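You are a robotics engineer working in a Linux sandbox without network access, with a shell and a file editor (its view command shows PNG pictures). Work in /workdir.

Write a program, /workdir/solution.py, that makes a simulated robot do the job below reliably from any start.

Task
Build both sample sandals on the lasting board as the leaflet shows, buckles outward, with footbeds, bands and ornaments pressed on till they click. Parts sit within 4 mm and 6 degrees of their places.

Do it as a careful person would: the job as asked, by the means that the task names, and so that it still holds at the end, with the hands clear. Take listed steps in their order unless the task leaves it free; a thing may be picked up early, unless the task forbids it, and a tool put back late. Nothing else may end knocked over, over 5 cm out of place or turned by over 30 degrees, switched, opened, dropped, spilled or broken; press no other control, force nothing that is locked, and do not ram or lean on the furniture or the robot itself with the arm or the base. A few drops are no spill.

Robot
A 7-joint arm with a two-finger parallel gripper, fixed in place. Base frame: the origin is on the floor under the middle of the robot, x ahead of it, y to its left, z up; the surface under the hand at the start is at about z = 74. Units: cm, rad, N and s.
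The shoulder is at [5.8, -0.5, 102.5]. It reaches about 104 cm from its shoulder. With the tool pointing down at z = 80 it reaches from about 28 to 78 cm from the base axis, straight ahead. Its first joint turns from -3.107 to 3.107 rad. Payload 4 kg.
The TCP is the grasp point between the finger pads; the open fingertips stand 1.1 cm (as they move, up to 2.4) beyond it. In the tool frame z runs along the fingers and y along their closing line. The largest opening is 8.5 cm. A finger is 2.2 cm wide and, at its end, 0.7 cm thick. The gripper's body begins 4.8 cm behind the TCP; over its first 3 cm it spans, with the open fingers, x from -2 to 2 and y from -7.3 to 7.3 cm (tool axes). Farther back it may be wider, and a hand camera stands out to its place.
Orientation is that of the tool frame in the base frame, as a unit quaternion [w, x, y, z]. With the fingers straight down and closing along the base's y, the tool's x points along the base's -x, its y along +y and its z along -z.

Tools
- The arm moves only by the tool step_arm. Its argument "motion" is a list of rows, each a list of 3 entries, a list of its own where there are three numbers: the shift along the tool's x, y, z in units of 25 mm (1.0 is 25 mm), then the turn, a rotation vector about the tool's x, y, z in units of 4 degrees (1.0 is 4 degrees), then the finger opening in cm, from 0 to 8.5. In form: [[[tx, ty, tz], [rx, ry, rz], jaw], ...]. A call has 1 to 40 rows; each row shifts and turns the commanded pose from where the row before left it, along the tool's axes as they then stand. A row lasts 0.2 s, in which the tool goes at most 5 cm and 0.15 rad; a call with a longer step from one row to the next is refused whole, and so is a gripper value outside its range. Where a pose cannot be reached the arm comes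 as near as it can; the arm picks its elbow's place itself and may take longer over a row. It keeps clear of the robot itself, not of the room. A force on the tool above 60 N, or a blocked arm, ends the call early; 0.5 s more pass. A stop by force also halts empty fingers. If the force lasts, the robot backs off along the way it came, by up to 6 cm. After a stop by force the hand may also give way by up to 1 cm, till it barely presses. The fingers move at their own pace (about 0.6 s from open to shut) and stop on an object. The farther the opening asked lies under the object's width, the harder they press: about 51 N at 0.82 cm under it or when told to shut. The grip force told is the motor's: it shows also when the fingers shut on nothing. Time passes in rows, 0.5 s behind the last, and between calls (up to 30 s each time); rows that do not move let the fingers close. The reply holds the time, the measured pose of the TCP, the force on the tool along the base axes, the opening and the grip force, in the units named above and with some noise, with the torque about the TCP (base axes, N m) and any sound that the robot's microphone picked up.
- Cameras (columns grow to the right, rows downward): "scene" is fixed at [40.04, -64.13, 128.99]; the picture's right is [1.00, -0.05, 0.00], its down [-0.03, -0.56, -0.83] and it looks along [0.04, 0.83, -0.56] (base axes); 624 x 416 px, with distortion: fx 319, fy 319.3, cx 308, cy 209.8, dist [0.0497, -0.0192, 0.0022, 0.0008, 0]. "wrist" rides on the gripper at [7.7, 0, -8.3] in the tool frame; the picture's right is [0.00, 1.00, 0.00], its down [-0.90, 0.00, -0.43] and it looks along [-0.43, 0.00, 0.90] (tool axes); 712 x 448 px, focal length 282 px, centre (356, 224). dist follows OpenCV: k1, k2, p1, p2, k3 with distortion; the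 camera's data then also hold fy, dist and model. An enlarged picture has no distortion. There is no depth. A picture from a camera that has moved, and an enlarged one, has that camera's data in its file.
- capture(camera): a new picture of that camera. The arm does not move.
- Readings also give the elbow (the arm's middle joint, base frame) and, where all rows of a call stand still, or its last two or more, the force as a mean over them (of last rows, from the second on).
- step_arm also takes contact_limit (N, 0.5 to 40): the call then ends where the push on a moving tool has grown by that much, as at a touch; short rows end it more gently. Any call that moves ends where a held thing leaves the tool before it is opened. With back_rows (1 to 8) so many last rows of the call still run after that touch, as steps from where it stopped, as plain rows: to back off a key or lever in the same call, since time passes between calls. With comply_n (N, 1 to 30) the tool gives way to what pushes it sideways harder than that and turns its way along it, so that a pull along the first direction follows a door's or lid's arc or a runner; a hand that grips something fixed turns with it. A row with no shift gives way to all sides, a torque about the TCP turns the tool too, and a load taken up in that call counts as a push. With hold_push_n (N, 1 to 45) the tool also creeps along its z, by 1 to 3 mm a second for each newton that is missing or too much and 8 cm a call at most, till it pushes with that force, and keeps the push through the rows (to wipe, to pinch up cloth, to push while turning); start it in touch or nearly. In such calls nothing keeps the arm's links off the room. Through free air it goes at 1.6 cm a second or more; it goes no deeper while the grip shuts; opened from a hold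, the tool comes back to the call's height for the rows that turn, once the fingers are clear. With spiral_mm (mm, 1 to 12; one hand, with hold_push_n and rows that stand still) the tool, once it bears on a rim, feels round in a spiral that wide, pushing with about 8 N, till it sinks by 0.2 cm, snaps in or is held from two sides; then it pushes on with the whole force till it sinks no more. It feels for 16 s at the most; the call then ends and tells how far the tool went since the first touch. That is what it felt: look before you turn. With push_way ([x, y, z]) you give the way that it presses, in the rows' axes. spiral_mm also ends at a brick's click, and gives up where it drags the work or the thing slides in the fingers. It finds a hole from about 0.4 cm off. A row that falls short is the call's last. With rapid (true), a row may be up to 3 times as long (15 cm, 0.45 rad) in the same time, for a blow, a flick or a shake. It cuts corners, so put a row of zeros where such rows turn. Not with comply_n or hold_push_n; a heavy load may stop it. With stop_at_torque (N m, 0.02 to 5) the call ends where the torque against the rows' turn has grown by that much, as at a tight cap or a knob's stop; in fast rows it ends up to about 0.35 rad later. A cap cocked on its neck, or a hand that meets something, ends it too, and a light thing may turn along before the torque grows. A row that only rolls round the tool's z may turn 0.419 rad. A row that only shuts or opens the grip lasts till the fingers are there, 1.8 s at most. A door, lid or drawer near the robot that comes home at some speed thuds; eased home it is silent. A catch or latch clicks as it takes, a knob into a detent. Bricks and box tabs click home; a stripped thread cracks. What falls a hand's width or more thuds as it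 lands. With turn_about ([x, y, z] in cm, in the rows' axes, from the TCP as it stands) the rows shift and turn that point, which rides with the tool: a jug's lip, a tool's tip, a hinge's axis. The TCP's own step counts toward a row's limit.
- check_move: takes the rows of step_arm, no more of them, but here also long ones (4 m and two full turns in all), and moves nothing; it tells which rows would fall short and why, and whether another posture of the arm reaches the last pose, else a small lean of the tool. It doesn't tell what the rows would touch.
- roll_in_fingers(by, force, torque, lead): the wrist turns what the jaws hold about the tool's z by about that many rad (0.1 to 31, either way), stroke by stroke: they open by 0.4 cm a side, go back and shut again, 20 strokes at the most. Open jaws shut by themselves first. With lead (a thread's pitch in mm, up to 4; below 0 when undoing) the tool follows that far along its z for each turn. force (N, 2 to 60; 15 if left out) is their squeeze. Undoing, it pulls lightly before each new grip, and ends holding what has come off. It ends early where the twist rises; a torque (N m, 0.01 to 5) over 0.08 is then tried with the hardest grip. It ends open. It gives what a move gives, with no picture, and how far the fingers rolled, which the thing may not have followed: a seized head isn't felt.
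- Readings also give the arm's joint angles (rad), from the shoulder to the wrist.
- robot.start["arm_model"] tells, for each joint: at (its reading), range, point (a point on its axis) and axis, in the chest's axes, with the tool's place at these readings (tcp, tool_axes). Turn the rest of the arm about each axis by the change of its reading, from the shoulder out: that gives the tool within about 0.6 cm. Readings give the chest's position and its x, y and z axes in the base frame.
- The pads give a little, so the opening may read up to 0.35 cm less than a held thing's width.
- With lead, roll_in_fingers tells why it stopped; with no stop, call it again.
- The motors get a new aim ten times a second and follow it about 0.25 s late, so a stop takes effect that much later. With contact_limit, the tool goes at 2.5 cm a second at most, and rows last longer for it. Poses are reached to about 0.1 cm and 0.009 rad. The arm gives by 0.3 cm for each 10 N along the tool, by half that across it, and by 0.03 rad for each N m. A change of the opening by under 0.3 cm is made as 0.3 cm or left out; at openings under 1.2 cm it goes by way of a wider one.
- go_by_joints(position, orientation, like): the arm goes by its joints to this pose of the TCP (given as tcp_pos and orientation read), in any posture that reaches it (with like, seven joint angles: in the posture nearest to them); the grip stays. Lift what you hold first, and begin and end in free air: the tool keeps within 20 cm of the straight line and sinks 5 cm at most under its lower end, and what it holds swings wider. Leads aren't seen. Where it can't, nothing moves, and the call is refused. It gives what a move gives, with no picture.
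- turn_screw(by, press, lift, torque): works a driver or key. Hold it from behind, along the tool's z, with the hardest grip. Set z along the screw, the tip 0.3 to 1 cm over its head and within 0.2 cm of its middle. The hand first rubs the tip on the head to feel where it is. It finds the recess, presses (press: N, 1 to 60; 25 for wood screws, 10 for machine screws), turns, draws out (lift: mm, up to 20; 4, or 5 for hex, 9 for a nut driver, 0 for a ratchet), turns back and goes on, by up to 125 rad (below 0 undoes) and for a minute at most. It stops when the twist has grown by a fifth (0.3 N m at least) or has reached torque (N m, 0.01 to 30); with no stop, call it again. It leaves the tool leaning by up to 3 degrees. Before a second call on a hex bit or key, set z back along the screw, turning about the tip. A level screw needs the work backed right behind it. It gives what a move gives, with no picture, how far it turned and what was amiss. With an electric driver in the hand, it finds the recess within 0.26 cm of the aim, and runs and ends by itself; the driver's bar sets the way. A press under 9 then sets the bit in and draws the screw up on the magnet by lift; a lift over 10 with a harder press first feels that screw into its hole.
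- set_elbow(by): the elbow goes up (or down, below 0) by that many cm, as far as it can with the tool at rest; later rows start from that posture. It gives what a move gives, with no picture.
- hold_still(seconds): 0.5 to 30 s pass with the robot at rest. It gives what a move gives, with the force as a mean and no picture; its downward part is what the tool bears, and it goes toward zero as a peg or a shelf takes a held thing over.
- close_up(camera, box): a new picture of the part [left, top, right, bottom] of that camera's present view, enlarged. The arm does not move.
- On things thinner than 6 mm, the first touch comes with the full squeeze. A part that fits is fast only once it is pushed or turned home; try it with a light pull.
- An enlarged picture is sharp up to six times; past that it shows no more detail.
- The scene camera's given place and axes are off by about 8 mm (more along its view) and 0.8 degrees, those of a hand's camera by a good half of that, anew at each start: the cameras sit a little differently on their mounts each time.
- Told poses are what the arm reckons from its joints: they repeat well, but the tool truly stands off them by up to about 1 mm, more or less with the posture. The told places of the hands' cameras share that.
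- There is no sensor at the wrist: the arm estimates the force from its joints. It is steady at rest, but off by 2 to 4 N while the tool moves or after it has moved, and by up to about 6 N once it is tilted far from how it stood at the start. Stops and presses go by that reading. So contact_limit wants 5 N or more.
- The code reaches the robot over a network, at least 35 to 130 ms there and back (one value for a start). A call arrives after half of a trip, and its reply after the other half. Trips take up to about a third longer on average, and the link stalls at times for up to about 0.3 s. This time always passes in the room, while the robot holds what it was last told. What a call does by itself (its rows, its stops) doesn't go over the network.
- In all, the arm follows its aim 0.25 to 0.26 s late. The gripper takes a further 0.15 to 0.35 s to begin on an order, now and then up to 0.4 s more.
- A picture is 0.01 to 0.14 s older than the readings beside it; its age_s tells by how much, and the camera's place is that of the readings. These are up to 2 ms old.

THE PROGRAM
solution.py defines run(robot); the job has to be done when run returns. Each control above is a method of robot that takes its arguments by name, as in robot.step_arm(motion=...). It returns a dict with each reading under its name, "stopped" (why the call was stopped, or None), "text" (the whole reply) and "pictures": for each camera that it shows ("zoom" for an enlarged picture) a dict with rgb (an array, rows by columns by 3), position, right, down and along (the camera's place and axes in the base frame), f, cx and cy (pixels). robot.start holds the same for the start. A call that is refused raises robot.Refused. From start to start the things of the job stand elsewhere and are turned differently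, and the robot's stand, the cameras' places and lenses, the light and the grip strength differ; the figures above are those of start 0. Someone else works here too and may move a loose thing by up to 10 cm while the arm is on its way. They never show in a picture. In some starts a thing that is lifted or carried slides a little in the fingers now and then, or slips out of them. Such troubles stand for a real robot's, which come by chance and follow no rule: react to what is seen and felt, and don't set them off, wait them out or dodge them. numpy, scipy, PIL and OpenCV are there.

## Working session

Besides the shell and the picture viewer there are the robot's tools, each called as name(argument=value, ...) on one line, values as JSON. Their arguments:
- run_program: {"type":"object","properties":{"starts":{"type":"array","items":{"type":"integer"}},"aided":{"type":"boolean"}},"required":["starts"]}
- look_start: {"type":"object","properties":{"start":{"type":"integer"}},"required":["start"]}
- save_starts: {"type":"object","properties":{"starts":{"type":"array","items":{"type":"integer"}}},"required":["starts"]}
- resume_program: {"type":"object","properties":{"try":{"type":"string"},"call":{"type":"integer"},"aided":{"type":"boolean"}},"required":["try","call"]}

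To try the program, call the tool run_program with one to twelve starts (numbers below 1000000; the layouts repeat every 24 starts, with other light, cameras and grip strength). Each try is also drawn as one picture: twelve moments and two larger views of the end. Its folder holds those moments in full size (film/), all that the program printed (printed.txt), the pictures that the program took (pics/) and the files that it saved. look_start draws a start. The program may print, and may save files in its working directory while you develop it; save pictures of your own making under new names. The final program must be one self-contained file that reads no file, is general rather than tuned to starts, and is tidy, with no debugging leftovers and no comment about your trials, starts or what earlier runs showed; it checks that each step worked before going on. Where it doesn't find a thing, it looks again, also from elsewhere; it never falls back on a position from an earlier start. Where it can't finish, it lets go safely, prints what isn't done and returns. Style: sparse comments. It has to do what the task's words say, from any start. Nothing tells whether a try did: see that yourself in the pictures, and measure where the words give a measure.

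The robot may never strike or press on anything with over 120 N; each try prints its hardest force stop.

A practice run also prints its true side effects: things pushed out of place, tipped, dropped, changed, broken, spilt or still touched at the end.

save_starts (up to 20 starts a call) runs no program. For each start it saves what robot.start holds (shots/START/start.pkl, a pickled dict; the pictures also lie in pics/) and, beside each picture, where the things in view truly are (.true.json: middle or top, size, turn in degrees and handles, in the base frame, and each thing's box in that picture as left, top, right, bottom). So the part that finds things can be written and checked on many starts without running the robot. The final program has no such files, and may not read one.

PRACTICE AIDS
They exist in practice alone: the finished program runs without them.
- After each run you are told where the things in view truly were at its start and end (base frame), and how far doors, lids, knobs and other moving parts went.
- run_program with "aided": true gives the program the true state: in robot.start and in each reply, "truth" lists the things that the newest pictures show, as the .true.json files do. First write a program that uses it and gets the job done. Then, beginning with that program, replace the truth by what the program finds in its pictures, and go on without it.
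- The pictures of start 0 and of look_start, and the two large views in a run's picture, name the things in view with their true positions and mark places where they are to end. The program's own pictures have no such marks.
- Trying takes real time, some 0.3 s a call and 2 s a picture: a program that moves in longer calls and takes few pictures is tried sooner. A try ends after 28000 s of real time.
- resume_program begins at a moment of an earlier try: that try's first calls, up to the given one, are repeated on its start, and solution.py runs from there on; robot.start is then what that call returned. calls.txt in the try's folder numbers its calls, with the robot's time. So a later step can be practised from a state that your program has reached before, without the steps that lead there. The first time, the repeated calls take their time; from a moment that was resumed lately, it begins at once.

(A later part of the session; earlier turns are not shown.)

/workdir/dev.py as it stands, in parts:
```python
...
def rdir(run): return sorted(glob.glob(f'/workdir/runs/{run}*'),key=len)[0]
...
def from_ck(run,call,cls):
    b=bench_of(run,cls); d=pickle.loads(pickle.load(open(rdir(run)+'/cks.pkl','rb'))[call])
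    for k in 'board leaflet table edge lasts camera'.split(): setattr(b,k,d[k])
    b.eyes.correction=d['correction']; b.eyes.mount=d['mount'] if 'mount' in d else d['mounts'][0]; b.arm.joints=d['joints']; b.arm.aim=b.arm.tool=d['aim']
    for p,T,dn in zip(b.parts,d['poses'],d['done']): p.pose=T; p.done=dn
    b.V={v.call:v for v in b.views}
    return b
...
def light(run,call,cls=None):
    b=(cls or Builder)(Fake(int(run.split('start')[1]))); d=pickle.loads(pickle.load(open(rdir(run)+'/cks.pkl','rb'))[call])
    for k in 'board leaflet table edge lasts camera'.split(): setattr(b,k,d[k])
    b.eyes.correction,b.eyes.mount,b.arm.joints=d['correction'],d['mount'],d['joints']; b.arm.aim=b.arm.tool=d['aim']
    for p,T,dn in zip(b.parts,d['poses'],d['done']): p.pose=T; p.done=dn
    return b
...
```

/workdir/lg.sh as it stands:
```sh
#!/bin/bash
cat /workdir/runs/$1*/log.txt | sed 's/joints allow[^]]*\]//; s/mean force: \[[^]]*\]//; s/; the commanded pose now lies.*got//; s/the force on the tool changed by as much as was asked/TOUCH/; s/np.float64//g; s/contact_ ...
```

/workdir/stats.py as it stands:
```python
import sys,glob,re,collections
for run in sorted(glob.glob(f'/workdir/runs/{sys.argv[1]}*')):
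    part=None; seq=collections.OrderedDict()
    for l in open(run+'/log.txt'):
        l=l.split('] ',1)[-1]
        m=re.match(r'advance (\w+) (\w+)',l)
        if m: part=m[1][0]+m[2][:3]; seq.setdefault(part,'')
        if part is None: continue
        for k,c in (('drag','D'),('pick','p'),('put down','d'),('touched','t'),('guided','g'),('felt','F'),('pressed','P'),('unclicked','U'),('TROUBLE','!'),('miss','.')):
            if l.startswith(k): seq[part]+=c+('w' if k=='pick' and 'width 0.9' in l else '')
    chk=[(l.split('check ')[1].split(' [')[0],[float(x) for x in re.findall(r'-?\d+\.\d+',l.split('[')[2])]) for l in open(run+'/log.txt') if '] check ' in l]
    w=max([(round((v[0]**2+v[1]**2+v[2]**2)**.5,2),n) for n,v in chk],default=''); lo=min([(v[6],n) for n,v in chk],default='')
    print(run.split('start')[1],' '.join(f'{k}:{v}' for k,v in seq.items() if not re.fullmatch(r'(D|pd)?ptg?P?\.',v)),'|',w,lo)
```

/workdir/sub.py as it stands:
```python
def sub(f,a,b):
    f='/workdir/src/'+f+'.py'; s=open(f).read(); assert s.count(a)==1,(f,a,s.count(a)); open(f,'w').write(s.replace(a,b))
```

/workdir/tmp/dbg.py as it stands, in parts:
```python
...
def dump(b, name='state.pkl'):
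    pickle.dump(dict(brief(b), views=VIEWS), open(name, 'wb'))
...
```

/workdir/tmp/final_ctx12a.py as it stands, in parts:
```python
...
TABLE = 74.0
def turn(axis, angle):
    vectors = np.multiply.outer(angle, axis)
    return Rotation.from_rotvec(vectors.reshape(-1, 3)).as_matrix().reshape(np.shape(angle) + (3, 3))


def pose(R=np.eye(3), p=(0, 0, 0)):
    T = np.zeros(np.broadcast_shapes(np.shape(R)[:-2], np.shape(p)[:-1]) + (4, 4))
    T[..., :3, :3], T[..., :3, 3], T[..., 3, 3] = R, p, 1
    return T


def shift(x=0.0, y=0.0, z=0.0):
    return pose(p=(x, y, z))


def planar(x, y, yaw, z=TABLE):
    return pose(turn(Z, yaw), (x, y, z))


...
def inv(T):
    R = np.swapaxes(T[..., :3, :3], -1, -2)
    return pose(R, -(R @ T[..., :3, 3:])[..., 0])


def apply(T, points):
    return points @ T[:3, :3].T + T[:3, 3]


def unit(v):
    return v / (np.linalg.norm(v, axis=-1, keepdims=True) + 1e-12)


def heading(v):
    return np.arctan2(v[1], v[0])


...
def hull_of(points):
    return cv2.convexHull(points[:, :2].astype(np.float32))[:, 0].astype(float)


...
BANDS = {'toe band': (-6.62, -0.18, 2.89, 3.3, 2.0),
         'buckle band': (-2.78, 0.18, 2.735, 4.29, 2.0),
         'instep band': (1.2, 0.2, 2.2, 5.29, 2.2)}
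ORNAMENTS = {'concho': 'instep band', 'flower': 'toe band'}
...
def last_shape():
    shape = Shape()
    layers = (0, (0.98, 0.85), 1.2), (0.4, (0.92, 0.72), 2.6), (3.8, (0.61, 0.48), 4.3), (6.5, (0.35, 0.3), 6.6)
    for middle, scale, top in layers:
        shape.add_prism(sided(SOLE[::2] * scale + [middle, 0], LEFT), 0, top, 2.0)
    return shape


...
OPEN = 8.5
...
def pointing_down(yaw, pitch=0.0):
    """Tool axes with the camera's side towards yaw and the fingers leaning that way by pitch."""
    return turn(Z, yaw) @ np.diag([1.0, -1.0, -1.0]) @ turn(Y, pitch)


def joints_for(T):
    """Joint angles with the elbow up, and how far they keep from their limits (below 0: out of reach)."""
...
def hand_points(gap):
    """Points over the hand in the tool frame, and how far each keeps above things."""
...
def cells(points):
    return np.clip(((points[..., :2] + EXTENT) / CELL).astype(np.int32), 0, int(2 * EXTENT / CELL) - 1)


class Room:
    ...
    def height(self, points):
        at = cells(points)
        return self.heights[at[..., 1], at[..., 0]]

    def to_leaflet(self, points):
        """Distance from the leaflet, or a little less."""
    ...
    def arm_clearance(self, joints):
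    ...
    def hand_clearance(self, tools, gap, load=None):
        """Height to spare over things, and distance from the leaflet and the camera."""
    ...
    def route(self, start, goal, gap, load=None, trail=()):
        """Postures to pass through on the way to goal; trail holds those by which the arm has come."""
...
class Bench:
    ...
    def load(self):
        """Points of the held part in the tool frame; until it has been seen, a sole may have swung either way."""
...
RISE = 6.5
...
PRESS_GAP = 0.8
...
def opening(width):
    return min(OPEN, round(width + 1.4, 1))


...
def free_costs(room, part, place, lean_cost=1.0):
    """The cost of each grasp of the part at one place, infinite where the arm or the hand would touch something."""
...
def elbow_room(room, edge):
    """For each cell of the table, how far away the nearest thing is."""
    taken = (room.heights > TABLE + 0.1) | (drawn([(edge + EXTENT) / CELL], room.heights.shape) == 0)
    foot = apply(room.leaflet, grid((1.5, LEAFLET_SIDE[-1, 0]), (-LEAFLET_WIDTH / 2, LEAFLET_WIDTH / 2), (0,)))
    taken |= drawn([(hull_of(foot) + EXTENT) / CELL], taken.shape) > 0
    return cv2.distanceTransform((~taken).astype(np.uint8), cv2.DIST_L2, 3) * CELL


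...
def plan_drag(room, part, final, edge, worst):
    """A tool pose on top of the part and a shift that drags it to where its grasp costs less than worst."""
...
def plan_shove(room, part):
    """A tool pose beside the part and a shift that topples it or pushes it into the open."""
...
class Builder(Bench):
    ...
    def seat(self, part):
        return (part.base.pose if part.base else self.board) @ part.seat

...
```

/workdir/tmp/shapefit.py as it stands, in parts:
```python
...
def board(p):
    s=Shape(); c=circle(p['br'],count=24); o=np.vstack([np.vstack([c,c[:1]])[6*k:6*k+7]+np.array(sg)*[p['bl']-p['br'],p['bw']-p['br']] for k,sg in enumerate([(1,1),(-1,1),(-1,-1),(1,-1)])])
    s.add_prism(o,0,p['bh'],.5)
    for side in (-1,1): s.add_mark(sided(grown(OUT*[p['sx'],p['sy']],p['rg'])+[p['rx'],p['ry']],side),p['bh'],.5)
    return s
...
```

```bash
cd /workdir; python3 stats.py 057 | cut -c1-200; ./lg.sh 060_start1001 | awk '/advance right outsole/{f=1} f' | grep -v "swing\|view" | head -70 | cut -c1-200; echo; ./lg.sh 060_start1007 | awk '/advance right outsole/{f=1} f' | grep -v "swing\|view" | head -30 | cut -c1-200
```

```text
516 rfoo:DptgFP.. lins:p!pdptP. rins:pwdptgPUtg. rbuc:pwdptP. ltoe:p!pwdpdptP. rtoe:p!ptP. rflo:ptgF. | (0.27, 'right buckle band') (0.77, 'left instep band')
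517 lfoo:DDptP. ltoe:pwdptP. | (0.36, 'left instep band') (0.74, 'left buckle band')
518 lfoo:DDptP. rfoo:DDptP. | (0.19, 'right instep band') (0.78, 'left buckle band')
519 rins:pdptgFP. | (0.22, 'right toe band') (0.83, 'left buckle band')
520 rout:pd!pt.. lmid:DDpt. | (0.29, 'right instep band') (0.73, 'left buckle band')
521 rout:pdpt.pt. | (0.24, 'left buckle band') (0.76, 'right toe band')
522 lmid:DDpt. lins:pwdptgFPUtgFPUtgPUtP. | (0.29, 'left buckle band') (0.79, 'right instep band')
523 rfoo:DDptP. rins:pdptgFP. | (0.13, 'right footbed') (0.77, 'right buckle band')
524 rfoo:DDptP. | (0.26, 'right buckle band') (0.74, 'left toe band')
525 lfoo:DDDptP. rfoo:DDp!p!p!DptP. rtoe:p!pwdptP. lcon:ptgFPU!ptgF. | (0.24, 'right buckle band') (0.79, 'left buckle band')
526 lout:p!pt. rfoo:DDptP. rins:p!pdptP. rtoe:pd!pdptP. | (0.24, 'right buckle band') (0.8, 'left buckle band')
527 lout:p!pt. lins:pdp!ptP. rins:pdp!ptP. lbuc:p!pdpdptP. rbuc:pwdptP. | (0.21, 'left buckle band') (0.76, 'right footbed')
[57] advance right outsole (72.74,40.41,74.00 y-89.5 t0.0) direct inf here 0.6 final 0.52
[57] pick [2.62 0.16 2.39] width 5.59 lean -14.0
[58]  s 3  [69.73, 17.59, 84.52] F [-1.2, -1.8, 0.8] gap 7.08 0.0   
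[60] sight (72.74,40.41,74.00 y-89.5 t0.0) (72.47,40.40,74.01 y-89.4 t0.0) 0.84
[61]  s 1  [69.84, 40.2, 81.88] F [-0.8, -2.1, 2.1] gap 7.08 0.1  
[62]  s 14 {'cl': 6} [69.76, 40.22, 76.34] F [-0.7, 0.1, 0.9] gap 7.08 0.1  
[63]  s 3  [69.76, 40.23, 76.58] F [-1.2, 0.4, 2.3] gap 4.96 14.9   
[64]  s 5  [69.76, 40.16, 82.84] F [-0.7, -1.0, -0.8] gap 4.96 14.4  
[64] put down (48.00,54.00,74.00 y45.0 t0.0)
[65] go_by_joints REFUSED it found no way there; nothing moved
[65] go_by_joints REFUSED it found no way there; nothing moved
[67] go_by_joints REFUSED it found no way there; nothing moved
[71] in hand 12 [-0.06 0.00 -0.17 | -0.1 -0.0 -0.0] 0.82
[72]  s 2  [50.03, 52.21, 79.46] F [-0.5, -0.7, -0.3] gap 4.96 14.3  
[73]  s 7 {'cl': 6} [50.02, 52.24, 77.57] F [-1.0, -1.0, 2.7] gap 4.96 15.2 stopped in row 7: TOUCH
[74]  s 2 {'cl': 6} [50.01, 52.22, 77.57] F [-0.8, -1.4, 2.9] gap 4.96 14.2 stopped in row 2: TOUCH
[74] TROUBLE something lies where it was to be put down
[75]  s 2  [49.99, 52.19, 80.52] F [-0.5, -0.8, -0.6] gap 4.96 14.5  
[75] CHECKPOINT right outsole
[76] go_by_joints REFUSED it found no way there; nothing moved
[79]  s 14 {'cl': 6} [69.83, 40.16, 76.58] F [-1.9, -2.8, 4.1] gap 4.96 15.1  
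[80]  s 3  [69.84, 40.2, 76.41] F [-1.6, -1.7, 1.0] gap 7.0 0.0   
[81]  s 4  [69.8, 40.19, 82.95] F [-1.6, -0.7, -0.2] gap 7.0 0.0  
[82]  s 3  [69.82, 40.21, 82.94] F [-1.3, -1.1, -0.1] gap 8.51 0.0   
[86] board [0.02 -0.09 0.00 | 0.0 -0.0 -0.0] 1.0
[88] identify right toe band (55.86,40.46,75.00 y5.1 t90.0) 0.96
[90] identify right concho (51.77,52.33,74.00 y91.3 t0.0) 0.9
[92] identify left buckle band (33.01,52.04,75.00 y-118.6 t90.0) 0.94
[92] peaks ([73.9, 39.9], 0.4)
[100] fallen ((1.0), (0.98), (1.44)) ((1.0), (0.97), (1.44)) ((1.0), (0.84), (1.17)) ((0.97), (0.61), (0.84))
[100] study right outsole [74.09, 40.19, 75.0] [94, 96, 98, 100] (72.76,40.35,74.08 y-89.2 t2.2) 0.98
[100] CHECKPOINT study
[100] advance right outsole (72.76,40.35,74.08 y-89.2 t2.2) direct inf here 0.73 final 0.52
[100] pick [2.62 0.16 2.39] width 5.59 lean -14.0
[101]  s 3  [59.41, 48.79, 94.73] F [1.9, -2.3, 0.6] gap 7.0 0.0   
[103] sight (72.76,40.35,74.08 y-89.2 t2.2) (72.63,40.38,74.08 y-89.2 t2.2) 0.84
[104]  s 1  [70.02, 40.25, 82.03] F [0.7, -1.7, 0.9] gap 7.0 0.1  
[105]  s 14 {'cl': 6} [70.07, 40.36, 76.52] F [-1.1, -1.0, 0.0] gap 7.0 0.2  
[106]  s 3  [70.07, 40.36, 76.63] F [-1.5, -1.7, 2.1] gap 4.96 15.8   
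[107]  s 5  [70.07, 40.33, 83.01] F [0.2, -0.8, -1.3] gap 4.93 15.3  
[107] put down (48.00,54.00,74.00 y45.0 t0.0)
[108] go_by_joints REFUSED it found no way there; nothing moved
[108] go_by_joints REFUSED it found no way there; nothing moved
[110] go_by_joints REFUSED it found no way there; nothing moved
[114] in hand 12 [-0.04 0.00 -0.09 | -0.6 -0.0 0.2] 0.8
[115]  s 2  [49.95, 52.3, 79.42] F [0.0, -2.0, -0.8] gap 4.93 15.7  
[116]  s 7 {'cl': 6} [49.97, 52.33, 77.66] F [-1.0, -1.2, 0.6] gap 4.93 15.8 stopped in row 7: TOUCH
[117]  s 2 {'cl': 6} [49.96, 52.33, 77.66] F [-1.0, -1.4, 0.0] gap 4.93 15.3 stopped in row 2: TOUCH
[117] TROUBLE something lies where it was to be put down
[118]  s 2  [49.89, 52.28, 80.63] F [-2.1, -1.4, -1.2] gap 4.93 15.3  
[118] CHECKPOINT right outsole
[119] go_by_joints REFUSED it found no way there; nothing moved
[120] go_by_joints REFUSED it found no way there; nothing moved
[123]  s 14 {'cl': 6} [70.03, 40.28, 76.65] F [-0.6, -1.0, 1.1] gap 4.96 15.6  
[124]  s 3  [70.0, 40.26, 76.5] F [-0.1, -1.0, 0.1] gap 7.0 0.0   
[125]  s 4  [69.98, 40.24, 83.04] F [-0.1, -2.3, 0.7] gap 7.0 0.1  
[126]  s 3  [69.98, 40.24, 83.0] F [0.2, -2.4, 0.7] gap 8.48 0.1   
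[130] board [0.00 -0.10 0.00 | -0.0 -0.0 -0.0] 1.0
[132] identify right toe band (55.89,40.45,75.00 y5.2 t90.0) 0.94
[134] identify right concho (51.82,52.41,74.00 y89.9 t0.0) 0.91
[136] identify left buckle band (33.02,52.08,75.00 y-118.6 t90.0) 0.89
[136] peaks ([74.1, 40.1], 0.39)
[144] fallen ((1.0), (0.98), (1.44)) ((1.0), (0.96), (1.43)) ((1.0), (0.92), (1.32)) ((0.99), (0.73), (1.01)) ((0.97), (0.61), (0.83))
[144] study right outsole [74.21, 40.2, 75.0] [138, 140, 142, 144] (72.81,40.37,74.12 y-89.6 t3.3) 0.98
[144] CHECKPOINT study
[144] advance right outsole (72.81,40.37,74.12 y-89.6 t3.3) direct inf here 0.76 final 0.66
[144] pick [2.62 0.16 2.39] width 5.59 lean 14.0
[145]  s 3  [59.52, 48.82, 94.71] F [0.3, -1.0, 0.5] gap 7.0 0.0   
[147] sight (72.81,40.37,74.12 y-89.6 t3.3) (72.72,40.40,74.12 y-89.5 t3.3) 0.93
[148]  s 1  [70.08, 40.4, 82.1] F [-0.1, -2.0, 1.1] gap 7.0 0.1  

[63] advance right outsole (64.13,34.56,74.00 y88.2 t0.0) direct 0.96 here 0.48 final 0.48
[63] pick [2.6  0.18 2.19] width 5.59 lean 0.0
[64]  s 3  [64.64, 12.59, 84.68] F [-1.0, -1.5, 2.0] gap 7.04 0.0   
[66] sight (64.13,34.56,74.00 y88.2 t0.0) (64.07,34.50,74.00 y88.4 t0.0) 0.95
[67]  s 1  [66.69, 34.61, 81.74] F [-1.0, 0.9, 2.8] gap 7.04 0.0  
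[68]  s 14 {'cl': 6} [66.66, 34.62, 76.26] F [0.5, 0.2, 1.7] gap 7.04 0.1  
[69]  s 3  [66.71, 34.61, 76.38] F [0.1, 0.0, 1.5] gap 5.0 15.9   
[70]  s 5  [66.67, 34.63, 82.67] F [-0.6, -0.3, -0.3] gap 5.2 0.7  
[70] hover [ 0.2  7.5 -8. ]
[73] in hand 12 [-0.53 0.01 -0.03 | 0.2 20.8 -0.2] 0.74
[73] TROUBLE it cannot be put on as it is held
[74]  s 2  [64.77, 15.9, 89.08] F [-1.0, -0.3, -2.5] gap 5.0 15.8  
[74] CHECKPOINT right outsole
[76]  s 30 {'cl': 6} [66.63, 34.6, 76.6] F [-2.2, 0.8, 3.8] gap 5.0 16.4  
[77]  s 3  [66.61, 34.6, 76.6] F [-1.3, 1.1, 0.6] gap 7.04 0.0   
[78]  s 4  [66.69, 34.6, 82.81] F [-1.9, -0.4, 2.9] gap 7.04 0.0  
[79]  s 3  [66.69, 34.6, 82.82] F [-1.8, -0.4, 3.1] gap 8.51 0.1   
[83] board [-0.05 -0.05 0.00 | -0.0 0.0 -0.1] 1.0
[83] peaks ([62.6, 34.3], 0.39)
[91] fallen ((1.0), (0.95), (1.4)) ((0.99), (0.73), (0.98))
[91] study right outsole [62.57, 34.39, 75.0] [85, 87, 89, 91] (64.03,34.45,74.07 y88.8 t0.3) 0.95
[91] CHECKPOINT study
[91] advance right outsole (64.03,34.45,74.07 y88.8 t0.3) direct 0.96 here 0.48 final 0.48
[91] pick [2.6  0.18 2.19] width 5.59 lean 0.0
[92]  s 3  [66.73, 18.65, 105.53] F [0.9, 0.2, 3.8] gap 7.04 0.1   
[94] sight (64.03,34.45,74.07 y88.8 t0.3) (63.93,34.48,74.07 y89.0 t0.3) 0.94
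[95]  s 1  [66.54, 34.57, 81.84] F [-0.9, -1.6, 0.0] gap 7.04 0.1  
[96]  s 14 {'cl': 6} [66.51, 34.56, 76.3] F [-1.4, 1.5, 1.9] gap 7.04 0.1  
[97]  s 3  [66.57, 34.63, 76.51] F [-1.2, -1.3, 4.0] gap 5.0 16.2   
[98]  s 5  [66.52, 34.61, 82.8] F [-2.0, 1.2, -1.0] gap 5.0 15.6  
```

```bash
cd /workdir; sed -n '/^def from_ck/,$p' dev.py; nproc; cat > tmp/r1.py <<'E'
exec(open('dev.py').read())
b=from_ck('060_start1007',368,Builder)
part=next(p for p in b.parts if p.name=='right buckle band')
def trial(tag):
    room=b.room(part); here=free_costs(room,part,part.pose); final=free_costs(room,part,b.seat(part),2.0)[part.twins].min(0)
    ok=np.flatnonzero(np.isfinite(here)); res=[]
    for g in ok:
        tool=shift(z=RISE)@part.pose@part.grasps[g]; load=apply(inv(part.grasps[g]),part.points)
        goal=joints_for(pose(pointing_down(0.0),(58,-22,85)))[0]
        try: room.route(joints_for(tool)[0],goal,0.0,load); r='ok'
        except Trouble: r='STUCK'
        j=joints_for(tool)[0]
        res.append(f'{g}:{here[g]:.1f}:{r}')
        if r!='ok': print('   ',j.round(2),room.arm_clearance(j[None]),room.hand_clearance(tool[None],0.0,load))
    print(tag,res)
P0=part.pose.copy()
for flip in (0,1):
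    if flip: b.lasts=[l@planar(0,0,np.pi,0) for l in b.lasts]
    for dx,dy,yaw in ((0,0,0),(0.3,0.8,0.6),(1,0.2,0.3),(3.3,1.4,.15),(2,0,0),(0,-1,0),(0,-2,0)):
        part.pose=shift(dx,dy)@shift(*P0[:3,3])@pose(turn(Z,yaw))@shift(*-P0[:3,3])@P0; trial((flip,dx,dy,yaw))
E
python3 tmp/r1.py
```

```text
def from_ck(run,call,cls):
    b=bench_of(run,cls); d=pickle.loads(pickle.load(open(rdir(run)+'/cks.pkl','rb'))[call])
    for k in 'board leaflet table edge lasts camera'.split(): setattr(b,k,d[k])
    b.eyes.correction=d['correction']; b.eyes.mount=d['mount'] if 'mount' in d else d['mounts'][0]; b.arm.joints=d['joints']; b.arm.aim=b.arm.tool=d['aim']
    for p,T,dn in zip(b.parts,d['poses'],d['done']): p.pose=T; p.done=dn
    b.V={v.call:v for v in b.views}
    return b
def roomimg(b,mid,half=30,part=None,k=3):
    room=b.room(part); a=cells(np.array(mid)-half); n=int(2*half/CELL); H=room.heights[a[1]:a[1]+n,a[0]:a[0]+n]
    P=np.c_[(grid(np.arange(n),np.arange(n))[:,::-1]+a)*CELL-EXTENT,np.full(n*n,TABLE+.1)]
    im=np.dstack([np.clip((H-TABLE)*25+30,0,255)]*3); im[(room.to_leaflet(P)<=0).reshape(n,n)]=(200,100,0)
    return cv2.resize(im[::-1].astype('uint8'),None,fx=k,fy=k,interpolation=cv2.INTER_NEAREST)
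def light(run,call,cls=None):
    b=(cls or Builder)(Fake(int(run.split('start')[1]))); d=pickle.loads(pickle.load(open(rdir(run)+'/cks.pkl','rb'))[call])
    for k in 'board leaflet table edge lasts camera'.split(): setattr(b,k,d[k])
    b.eyes.correction,b.eyes.mount,b.arm.joints=d['correction'],d['mount'],d['joints']; b.arm.aim=b.arm.tool=d['aim']
    for p,T,dn in zip(b.parts,d['poses'],d['done']): p.pose=T; p.done=dn
    return b
def peak():
    import resource; return resource.getrusage(resource.RUSAGE_SELF).ru_maxrss//1000
2
(0, 0, 0, 0) []
(0, 0.3, 0.8, 0.6) []
(0, 1, 0.2, 0.3) []
(0, 3.3, 1.4, 0.15) []
(0, 2, 0, 0) []
(0, 0, -1, 0) []
(0, 0, -2, 0) []
(1, 0, 0, 0) ['187:1.9:ok', '243:2.9:ok', '247:2.8:ok']
(1, 0.3, 0.8, 0.6) ['271:2.8:ok']
(1, 1, 0.2, 0.3) ['215:2.2:ok', '275:3.2:ok']
(1, 3.3, 1.4, 0.15) ['215:2.2:ok']
(1, 2, 0, 0) ['243:2.8:ok']
(1, 0, -1, 0) ['27:1.1:ok', '243:2.8:ok', '247:2.7:ok', '352:1.9:ok']
(1, 0, -2, 0) ['243:2.7:ok', '352:1.9:ok']
```

```bash
cd /workdir; cat > tmp/mc.py <<'E'
exec(open('dev.py').read())
from multiprocessing import Pool
import collections
def bench(run):
    c=pickle.load(open(rdir(run)+'/cks.pkl','rb'))
    for k in sorted(c):
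        d=pickle.loads(c[k])
        if sum(d['done'])==6: return light(run,k)
def sample(b,part,rng):
    room=b.room(part); clear=elbow_room(room,b.edge)
    while 1:
        xy=apply(b.board,np.r_[rng.uniform(-40,-10),rng.uniform(-42,42),0])
        rest=part.rests[rng.integers(1,len(part.rests))] if part.kind in BANDS else part.rests[0]
        T=planar(*xy[:2],rng.uniform(0,6.3))@rest
        P=apply(T,part.points); m=clear[tuple(cells(P).T[::-1])].min()
        near=min(room.to_leaflet(P).min(), *[np.linalg.norm(apply(l,b.last_shape.points)[:,None,:2]-P[::6,:2],axis=2).min() for l in b.lasts])
        if m>0.1 and near<5 or (0.1<room.to_leaflet(P).min()<2 and (room.height(P)<TABLE+.1).all()): return T
def simulate(room,part,tool,way):
    # the finger sweeps along way and carries the part from the first contact, sliding along obstacles
    T=part.pose; n=int(np.linalg.norm(way)/0.2); u=unit(way)
    F=apply(tool,hand_points(PRESS_GAP)[0]); F=F[F[:,2]<apply(T,part.points)[:,2].max()+.05]
    if not len(F): return T
    H=hull_of(F).astype('float32')
    for k in range(1,n+1):
        P=apply(T,part.shape.points)
        q=(P[::3]-u*0.2*k)[:,:2]
        if any(cv2.pointPolygonTest(H,(float(x),float(y)),False)>=0 for x,y in q):
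            Q=P+0.2*u
            if room.to_leaflet(Q).min()>0.05 and (room.height(Q)<TABLE+1.5).all(): T=shift(*0.2*u)@T
    return T
def job(a):
    run,seed=a; b=bench(run); rng=np.random.default_rng(seed)
    b.lasts=[l if abs((heading((inv(b.board)@l)[:,0])+np.pi/2+np.pi)%(2*np.pi)-np.pi)<1 else l@planar(0,0,np.pi,0) for l in b.lasts]
    out=[]
    for i in range(N):
        part=b.parts[rng.integers(6,16)]; old=part.pose; part.pose=T0=sample(b,part,rng); part.shoves=0
        room=b.room(part); res=None
        for n in range(7):
            here=free_costs(room,part,part.pose)
            if np.isfinite(here).any(): break
            try:
                drag=plan_drag(room,part,np.zeros(len(here)),b.edge,np.inf) if part.kind in ORNAMENTS else None
                if drag is not None: tool,way=drag; part.pose=shift(*way)@part.pose
                else: tool,way=plan_shove(room,part); part.shoves+=1; part.pose=simulate(room,part,tool,way)
            except Trouble: res='noshove'; break
            try:
                home=joints_for(pose(pointing_down(heading(b.board[:3,3])),b.board[:3,3]+25*Z))[0]
                b.room().route(home,joints_for(shift(z=RISE)@tool)[0],PRESS_GAP); b.room().route(joints_for(shift(*way+RISE*Z)@tool)[0],home,OPEN)
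            except Trouble: res='shoveroute'; break
        else: res='endless'
        if res is None:
            res='ok'; g=here.argmin(); tool=shift(z=RISE)@part.pose@part.grasps[g]; load=apply(inv(part.grasps[g]),part.points)
            home=joints_for(pose(pointing_down(heading(b.board[:3,3])),b.board[:3,3]+25*Z))[0]
            try: b.room().route(home,joints_for(tool)[0],opening(part.widths[g]))
            except Trouble: res='noway in'
            try: room.route(joints_for(tool)[0],home,max(part.widths[g]-.5,0),load)
            except Trouble: res='noway out' if res=='ok' else 'noway both'
        out.append((run,seed,i,part.name,res,n,(inv(b.board)@T0)[:2,3].round(1).tolist(),T0[:2,3].round(0).tolist(),T0)); part.pose=old
    return out
N=int(sys.argv[1]) if len(sys.argv)>1 else 10
if __name__=='__main__':
    runs=[r[5:] for r in sorted(glob.glob('runs/05[67]_start*'))]
    t=time.time()
    with Pool(2) as Q: R=sum(Q.map(job,[(r,k) for k,r in enumerate(runs)]),[])
    pickle.dump(R,open('tmp/mc.pkl','wb'))
    for kind in ('band','orn'):
        print(kind,sorted(collections.Counter((r[4],r[5]) for r in R if ('band' in r[3])==(kind=='band')).items()))
    print(time.time()-t)
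E
timeout 570 python3 tmp/mc.py 10
```

```text
band [(('noshove', 1), 1), (('noway both', 0), 2), (('noway out', 0), 2), (('ok', 0), 134), (('shoveroute', 2), 1)]
orn [(('noshove', 0), 10), (('ok', 0), 84), (('ok', 1), 6)]
28.150927782058716/workdir/src/j_plan.py:143: RuntimeWarning: divide by zero encountered in divide
  turned = (2 * np.arctan(np.tan(angle / 2) * np.exp(-share * np.linalg.norm(way) / lever)) - angle) * (lever > 2.5)
/workdir/src/j_plan.py:143: RuntimeWarning: divide by zero encountered in divide
  turned = (2 * np.arctan(np.tan(angle / 2) * np.exp(-share * np.linalg.norm(way) / lever)) - angle) * (lever > 2.5)
```

```bash
cd /workdir; python3 - <<'E'
from sub import sub
sub('j_plan','lever = np.linalg.norm((middle - spot)[:2])','lever = np.linalg.norm((middle - spot)[:2]) + 0.01')
E
timeout 570 python3 tmp/mc.py 100; python3 - <<'E'
import pickle
R=pickle.load(open('/workdir/tmp/mc.pkl','rb'))
for r in [r for r in R if r[4]!='ok' and 'band' in r[3]][:45]: print(r[0],r[2:8])
print()
for r in [r for r in R if r[4]!='ok' and 'band' not in r[3]][:30]: print(r[0],r[2:8])
E
```

```text
band [(('endless', 6), 5), (('noshove', 0), 6), (('noshove', 1), 1), (('noway both', 0), 6), (('noway both', 1), 1), (('noway out', 0), 20), (('ok', 0), 1352), (('ok', 1), 11), (('ok', 3), 1), (('shoveroute', 0), 7), (('shoveroute', 2), 1), (('shoveroute', 6), 1)]
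orn [(('noshove', 0), 91), (('noshove', 1), 1), (('noway both', 0), 3), (('noway in', 0), 2), (('ok', 0), 815), (('ok', 1), 66), (('ok', 2), 5), (('shoveroute', 0), 5)]
242.70346999168396
056_start504 (31, 'right buckle band', 'noway out', 0, [-34.2, 21.6], [28.0, 50.0])
056_start504 (68, 'right buckle band', 'noway out', 0, [-38.7, 21.6], [23.0, 50.0])
056_start505 (55, 'left buckle band', 'noway out', 0, [-37.8, -23.8], [29.0, -11.0])
056_start505 (69, 'right instep band', 'endless', 6, [-27.8, -24.1], [39.0, -11.0])
056_start506 (6, 'right instep band', 'shoveroute', 2, [-40.7, -25.5], [21.0, -3.0])
056_start506 (42, 'right toe band', 'noshove', 0, [-35.6, -25.2], [26.0, -2.0])
056_start506 (51, 'right instep band', 'endless', 6, [-33.8, 24.6], [28.0, 48.0])
056_start506 (57, 'right buckle band', 'shoveroute', 0, [-39.6, -25.9], [22.0, -3.0])
056_start506 (80, 'right toe band', 'noshove', 0, [-39.1, -20.3], [23.0, 3.0])
056_start508 (13, 'right buckle band', 'noway out', 0, [-33.7, 25.3], [33.0, 48.0])
056_start508 (23, 'left instep band', 'noway out', 0, [-40.5, -22.7], [27.0, -0.0])
056_start508 (34, 'right instep band', 'endless', 6, [-25.2, 24.2], [41.0, 47.0])
056_start508 (81, 'right instep band', 'noway both', 1, [-33.9, 27.0], [33.0, 50.0])
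056_start508 (98, 'right buckle band', 'noway out', 0, [-30.3, -24.5], [37.0, -2.0])
056_start512 (29, 'right toe band', 'noway out', 0, [-40.9, -22.9], [26.0, 0.0])
056_start512 (78, 'right toe band', 'shoveroute', 0, [-35.1, -24.4], [32.0, -1.0])
056_start513 (82, 'right toe band', 'noway both', 0, [-38.3, -24.2], [29.0, -11.0])
057_start516 (4, 'right toe band', 'noshove', 1, [-37.3, -22.8], [25.0, 0.0])
057_start516 (87, 'right instep band', 'noway out', 0, [-36.3, -25.6], [26.0, -3.0])
057_start517 (56, 'right buckle band', 'noshove', 0, [-25.2, -25.5], [42.0, -13.0])
057_start518 (0, 'right instep band', 'noway both', 0, [-35.3, 24.6], [32.0, 38.0])
057_start518 (51, 'right buckle band', 'noway both', 0, [-40.3, 27.0], [27.0, 40.0])
057_start519 (55, 'right buckle band', 'noway out', 0, [-32.5, -23.4], [34.0, -5.0])
057_start519 (91, 'right buckle band', 'noway out', 0, [-39.5, -24.5], [27.0, -6.0])
057_start520 (68, 'left instep band', 'endless', 6, [-21.8, 26.3], [40.0, 54.0])
057_start520 (78, 'right toe band', 'shoveroute', 0, [-38.8, -24.0], [23.0, 4.0])
057_start521 (73, 'left instep band', 'noway out', 0, [-35.3, -27.2], [32.0, -4.0])
057_start522 (19, 'left toe band', 'noway out', 0, [-32.5, -23.4], [39.0, 5.0])
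057_start522 (21, 'right buckle band', 'shoveroute', 6, [-21.7, 26.3], [50.0, 54.0])
057_start522 (52, 'right buckle band', 'shoveroute', 0, [-33.2, 25.3], [39.0, 53.0])
057_start522 (59, 'left toe band', 'noshove', 0, [-22.5, -24.0], [49.0, 4.0])
057_start522 (62, 'right buckle band', 'shoveroute', 0, [-32.5, 24.0], [40.0, 52.0])
057_start522 (67, 'right buckle band', 'noway both', 0, [-33.2, -27.1], [39.0, 1.0])
057_start522 (84, 'right instep band', 'noway both', 0, [-39.7, -22.1], [32.0, 6.0])
057_start523 (92, 'left toe band', 'noway out', 0, [-27.0, -21.1], [35.0, 2.0])
057_start524 (64, 'right instep band', 'shoveroute', 0, [-34.8, -27.0], [27.0, 1.0])
057_start524 (75, 'right toe band', 'noway out', 0, [-27.4, -26.4], [35.0, 2.0])
057_start524 (97, 'left buckle band', 'noway out', 0, [-32.4, -27.4], [30.0, 1.0])
057_start525 (7, 'right buckle band', 'noway out', 0, [-32.1, -24.5], [40.0, -6.0])
057_start525 (68, 'right buckle band', 'noway out', 0, [-36.1, -24.1], [36.0, -6.0])
057_start526 (6, 'left instep band', 'noway out', 0, [-31.0, 21.9], [36.0, 55.0])
057_start526 (8, 'left instep band', 'noway both', 0, [-38.8, 22.3], [28.0, 56.0])
057_start526 (11, 'right toe band', 'noway out', 0, [-29.2, -24.8], [38.0, 8.0])
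057_start526 (12, 'right buckle band', 'noshove', 0, [-31.7, 25.4], [35.0, 59.0])
057_start526 (52, 'left instep band', 'noway out', 0, [-25.6, -25.4], [41.0, 8.0])

056_start504 (6, 'left concho', 'noshove', 0, [-32.6, -30.1], [29.0, -2.0])
056_start504 (20, 'left concho', 'noway both', 0, [-38.0, 23.0], [24.0, 51.0])
056_start504 (37, 'right flower', 'noshove', 0, [-28.8, -24.2], [33.0, 4.0])
056_start504 (73, 'right concho', 'noshove', 0, [-22.8, 22.7], [39.0, 51.0])
056_start504 (77, 'left concho', 'noshove', 0, [-34.0, -23.3], [28.0, 5.0])
056_start505 (4, 'left flower', 'noshove', 0, [-32.6, 22.6], [34.0, 36.0])
056_start505 (8, 'right concho', 'noshove', 0, [-31.1, 22.6], [36.0, 36.0])
056_start505 (59, 'left flower', 'noshove', 0, [-35.6, -23.1], [31.0, -10.0])
056_start505 (76, 'left flower', 'noshove', 0, [-27.2, 22.7], [40.0, 36.0])
056_start505 (79, 'left flower', 'noshove', 0, [-24.6, 22.8], [42.0, 36.0])
056_start505 (87, 'left flower', 'noshove', 0, [-23.3, -24.2], [44.0, -11.0])
056_start506 (29, 'right concho', 'noshove', 0, [-35.6, -23.5], [26.0, -1.0])
056_start506 (44, 'left flower', 'noshove', 0, [-24.7, 23.0], [37.0, 46.0])
056_start506 (59, 'right flower', 'noshove', 0, [-36.4, -23.5], [26.0, -1.0])
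056_start506 (62, 'left concho', 'noshove', 0, [-37.6, 23.3], [24.0, 46.0])
056_start506 (68, 'left concho', 'noshove', 0, [-22.9, 22.7], [39.0, 46.0])
056_start507 (77, 'left concho', 'noshove', 0, [-25.9, -22.1], [6.0, -31.0])
056_start508 (1, 'right flower', 'noshove', 0, [-29.5, -23.2], [38.0, -1.0])
056_start508 (16, 'right flower', 'noshove', 0, [-37.1, -21.9], [30.0, 1.0])
056_start508 (70, 'right concho', 'noshove', 0, [-37.1, 22.8], [29.0, 45.0])
056_start509 (15, 'right flower', 'noshove', 0, [-26.2, -27.5], [36.0, -15.0])
056_start509 (44, 'right concho', 'noshove', 0, [-37.5, 22.7], [25.0, 36.0])
056_start509 (54, 'left flower', 'noshove', 0, [-29.1, 23.0], [33.0, 36.0])
056_start509 (68, 'left concho', 'noshove', 0, [-28.8, 22.7], [33.0, 36.0])
056_start510 (64, 'right flower', 'noshove', 0, [-30.4, -23.3], [37.0, -5.0])
056_start510 (85, 'right concho', 'noshove', 0, [-27.4, 23.3], [40.0, 41.0])
056_start511 (22, 'left concho', 'noshove', 0, [-25.8, 22.5], [41.0, 40.0])
056_start511 (48, 'right flower', 'noshove', 1, [-18.4, 1.4], [49.0, 19.0])
056_start511 (57, 'left flower', 'noshove', 0, [-26.6, -23.1], [40.0, -5.0])
056_start512 (11, 'right concho', 'noshove', 0, [-30.8, 25.7], [36.0, 49.0])
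```

```bash
cd /workdir; cp tmp/mc.pkl tmp/mc0.pkl; cat > tmp/mc2.py <<'E'
exec(open('tmp/mc.py').read().split("N=int")[0])
R=[r for r in pickle.load(open('tmp/mc0.pkl','rb')) if r[4].startswith('noway') and r[5]==0]
for r in R:
    b=bench(r[0]); b.lasts=[l if abs((heading((inv(b.board)@l)[:,0])+np.pi/2+np.pi)%(2*np.pi)-np.pi)<1 else l@planar(0,0,np.pi,0) for l in b.lasts]
    part=next(p for p in b.parts if p.name==r[3]); part.pose=r[8]; room=b.room(part); here=free_costs(room,part,part.pose); g=here.argmin()
    if np.isinf(here[g]): print('nograsp'); continue
    load=apply(inv(part.grasps[g]),part.points); gap=max(part.widths[g]-.5,0)
    home=joints_for(pose(pointing_down(heading(b.board[:3,3])),b.board[:3,3]+25*Z))[0]
    tools=np.array([shift(z=h)@part.pose@part.grasps[g] for h in (0,3,RISE)]); j=joints_for(tools)[0]
    t=time.time(); res=[]
    for rm,a,c,gp,ld in ((b.room(),home,j[-1],opening(part.widths[g]),None),(room,j[-1],home,gap,load)):
        try: res.append(len(rm.route(a,c,gp,ld)))
        except Trouble: res.append('STUCK')
    print(r[0][9:],r[3],r[6],j[-1].round(1),'arm',room.arm_clearance(j).round(1),'hand',*[x.round(1) for x in room.hand_clearance(tools,gap,load)],res,round(time.time()-t,1))
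E
python3 tmp/mc2.py
```

```text
504 left concho [-38.0, 23.0] [1.3 1.2 0.  0.7 0.1 1.8 0.2] arm [4.7 4.7 4.7] hand [0.  3.  6.5] [1. 1. 1.] ['STUCK', 'STUCK'] 0.8
504 right buckle band [-34.2, 21.6] [1.3 1.2 0.  0.6 0.2 1.8 0.4] arm [5.  5.5 5.5] hand [0.  3.  6.5] [0.9 0.9 0.9] [2, 'STUCK'] 0.4
504 right buckle band [-38.7, 21.6] [1.3 1.2 0.  0.6 0.1 1.8 0.1] arm [5.  5.5 5.5] hand [0.  3.  6.5] [0.9 0.9 0.9] [2, 'STUCK'] 0.3
505 left buckle band [-37.8, -23.8] [-0.6  0.7 -0.   1.9  0.   1.2  0. ] arm [4.1 5.9 5.9] hand [0.  3.  6.5] [0.3 0.3 0.3] [2, 'STUCK'] 0.2
508 right buckle band [-33.7, 25.3] [1.3 1.1 0.  0.8 0.3 1.7 0.6] arm [5.4 5.9 5.9] hand [0.  3.  6.5] [1. 1. 1.] [4, 'STUCK'] 1.9
508 left instep band [-40.5, -22.7] [-0.4  0.6 -0.   2.1 -0.2  1.1 -0.2] arm [4.3 6.3 6.3] hand [0.  3.  6.5] [0.5 0.5 0.5] [2, 'STUCK'] 0.2
508 right buckle band [-30.3, -24.5] [-0.1  0.4 -0.   2.1 -0.   0.6 -1.9] arm [1.8 2.7 4.1] hand [0.  3.  6.5] [0.6 0.6 0.6] [2, 'STUCK'] 0.5
512 right toe band [-40.9, -22.9] [-0.5  0.6 -0.   2.2 -0.2  1.  -0.2] arm [5.4 6.4 6.4] hand [0.  3.  6.5] [0.2 0.2 0.2] [2, 'STUCK'] 0.2
513 right toe band [-38.3, -24.2] [-0.4  0.7 -0.   1.8  0.1  1.2  0.1] arm [4.1 4.1 4.3] hand [0.  3.  6.5] [0.5 0.5 0.5] ['STUCK', 'STUCK'] 0.6
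516 right instep band [-36.3, -25.6] [-0.4  0.6 -0.   2.1 -0.1  1.  -0.1] arm [5.5 5.5 5.5] hand [0.  3.  6.5] [0.5 0.5 0.5] [2, 'STUCK'] 0.2
518 right instep band [-35.3, 24.6] [1.1 0.8 0.  1.3 0.1 1.3 0.3] arm [4.2 4.2 4.2] hand [0.  3.  6.5] [1.8 1.8 1.8] ['STUCK', 'STUCK'] 1.2
518 left flower [-27.8, 26.5] [1.  0.9 0.  1.3 0.3 1.3 0.7] arm [4.3 4.3 4.7] hand [0.  3.  6.5] [1.7 1.8 1.8] ['STUCK', 'STUCK'] 3.7
518 right buckle band [-40.3, 27.0] [1.2 1.  0.  1.  0.2 1.7 0.4] arm [5.4 7.5 7.5] hand [0.  3.  6.5] [1.6 1.6 1.6] ['STUCK', 'STUCK'] 1.1
518 left flower [-30.6, 26.3] [1.  0.9 0.  1.3 0.2 1.3 0.5] arm [4.2 4.2 4.3] hand [0.  3.  6.5] [1.8 1.8 1.8] ['STUCK', 'STUCK'] 1.7
519 right buckle band [-32.5, -23.4] [-0.5  0.7 -0.   1.8 -0.2  1.3 -0.2] arm [5.4 6.7 7.3] hand [0.  3.  6.5] [0.4 0.4 0.4] [1, 'STUCK'] 0.2
519 right buckle band [-39.5, -24.5] [-0.4  0.7 -0.   1.9  0.   1.2  0. ] arm [4.6 4.6 4.6] hand [0.  3.  6.5] [0.8 0.8 0.8] [2, 'STUCK'] 0.2
521 left instep band [-35.3, -27.2] [-0.5  0.4 -0.   2.3 -0.5  0.6 -0.6] arm [5.5 5.5 5.5] hand [0.  3.  6.5] [0.3 0.3 0.3] [2, 'STUCK'] 0.5
522 left toe band [-32.5, -23.4] [-0.3  0.7 -0.   1.9 -0.5  1.1 -0.4] arm [3.2 6.2 7.5] hand [0.  3.  6.5] [0.6 0.6 0.6] [2, 'STUCK'] 0.2
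522 right buckle band [-33.2, -27.1] [-0.1  0.4 -0.   2.2 -0.3  0.5 -1.6] arm [3.2 3.2 3.2] hand [0.  3.  6.5] [1. 1. 1.] ['STUCK', 'STUCK'] 2.0
522 right flower [-34.1, -25.3] [-0.1  0.5 -0.   2.1 -0.3  0.7 -0.7] arm [3.5 3.5 3.6] hand [0.  3.  6.5] [1.4 1.4 1.4] ['STUCK', 3] 1.8
522 right instep band [-39.7, -22.1] [-0.2  0.7 -0.   1.9 -0.2  1.2 -0.2] arm [4.9 4.9 4.9] hand [0.  3.  6.5] [0.1 0.1 0.1] ['STUCK', 'STUCK'] 0.5
522 right flower [-36.2, -24.7] [-0.2  0.5 -0.   2.1 -0.4  0.8 -0.6] arm [4.4 4.4 4.4] hand [0.  3.  6.5] [1.7 1.7 1.7] ['STUCK', 3] 1.6
523 left toe band [-27.0, -21.1] [-0.5  0.5 -0.   2.2 -0.7  0.8 -0.5] arm [4.5 4.9 5.6] hand [0.  3.  6.5] [0.2 0.2 0.2] [2, 'STUCK'] 0.3
524 right toe band [-27.4, -26.4] [-0.2  0.7 -0.   1.9 -0.2  1.2 -0.2] arm [1.8 4.8 8.3] hand [0.  3.  6.5] [0.2 0.2 0.2] [1, 'STUCK'] 0.2
524 left buckle band [-32.4, -27.4] [-0.6  0.5 -0.   2.3 -0.7  0.9 -0.4] arm [3.2 6.2 7.1] hand [0.  3.  6.5] [0.2 0.2 0.2] [2, 'STUCK'] 0.3
525 right buckle band [-32.1, -24.5] [-0.4  0.5 -0.   2.1 -0.4  0.8 -0.7] arm [3.9 3.9 3.9] hand [0.  3.  6.5] [0.2 0.2 0.2] [2, 'STUCK'] 0.4
525 right buckle band [-36.1, -24.1] [-0.6  0.7 -0.   1.9 -0.6  1.  -0.5] arm [4.1 7.1 7.2] hand [0.  3.  6.5] [0.2 0.2 0.2] [2, 'STUCK'] 0.2
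526 left instep band [-31.0, 21.9] [1.4 1.3 0.  0.4 0.6 1.7 1.2] arm [5.4 5.4 5.4] hand [0.  3.  6.5] [0.9 0.9 0.9] [2, 'STUCK'] 1.1
526 left instep band [-38.8, 22.3] [ 1.2  1.   0.   0.9 -0.   1.2  1.3] arm [1.9 1.9 1.9] hand [0.  3.  6.5] [1.  1.1 1.1] ['STUCK', 'STUCK'] 2.1
526 right toe band [-29.2, -24.8] [-0.3  0.5 -0.   2.2 -1.   0.8 -0.5] arm [5.4 7.6 8.1] hand [0.  3.  6.5] [0.2 0.2 0.2] [2, 'STUCK'] 0.4
526 left instep band [-25.6, -25.4] [-0.1  0.7 -0.   1.7 -0.3  1.3 -0.3] arm [5.6 8.  9.1] hand [0.  3.  6.5] [0.9 0.9 0.9] [1, 'STUCK'] 0.2
```

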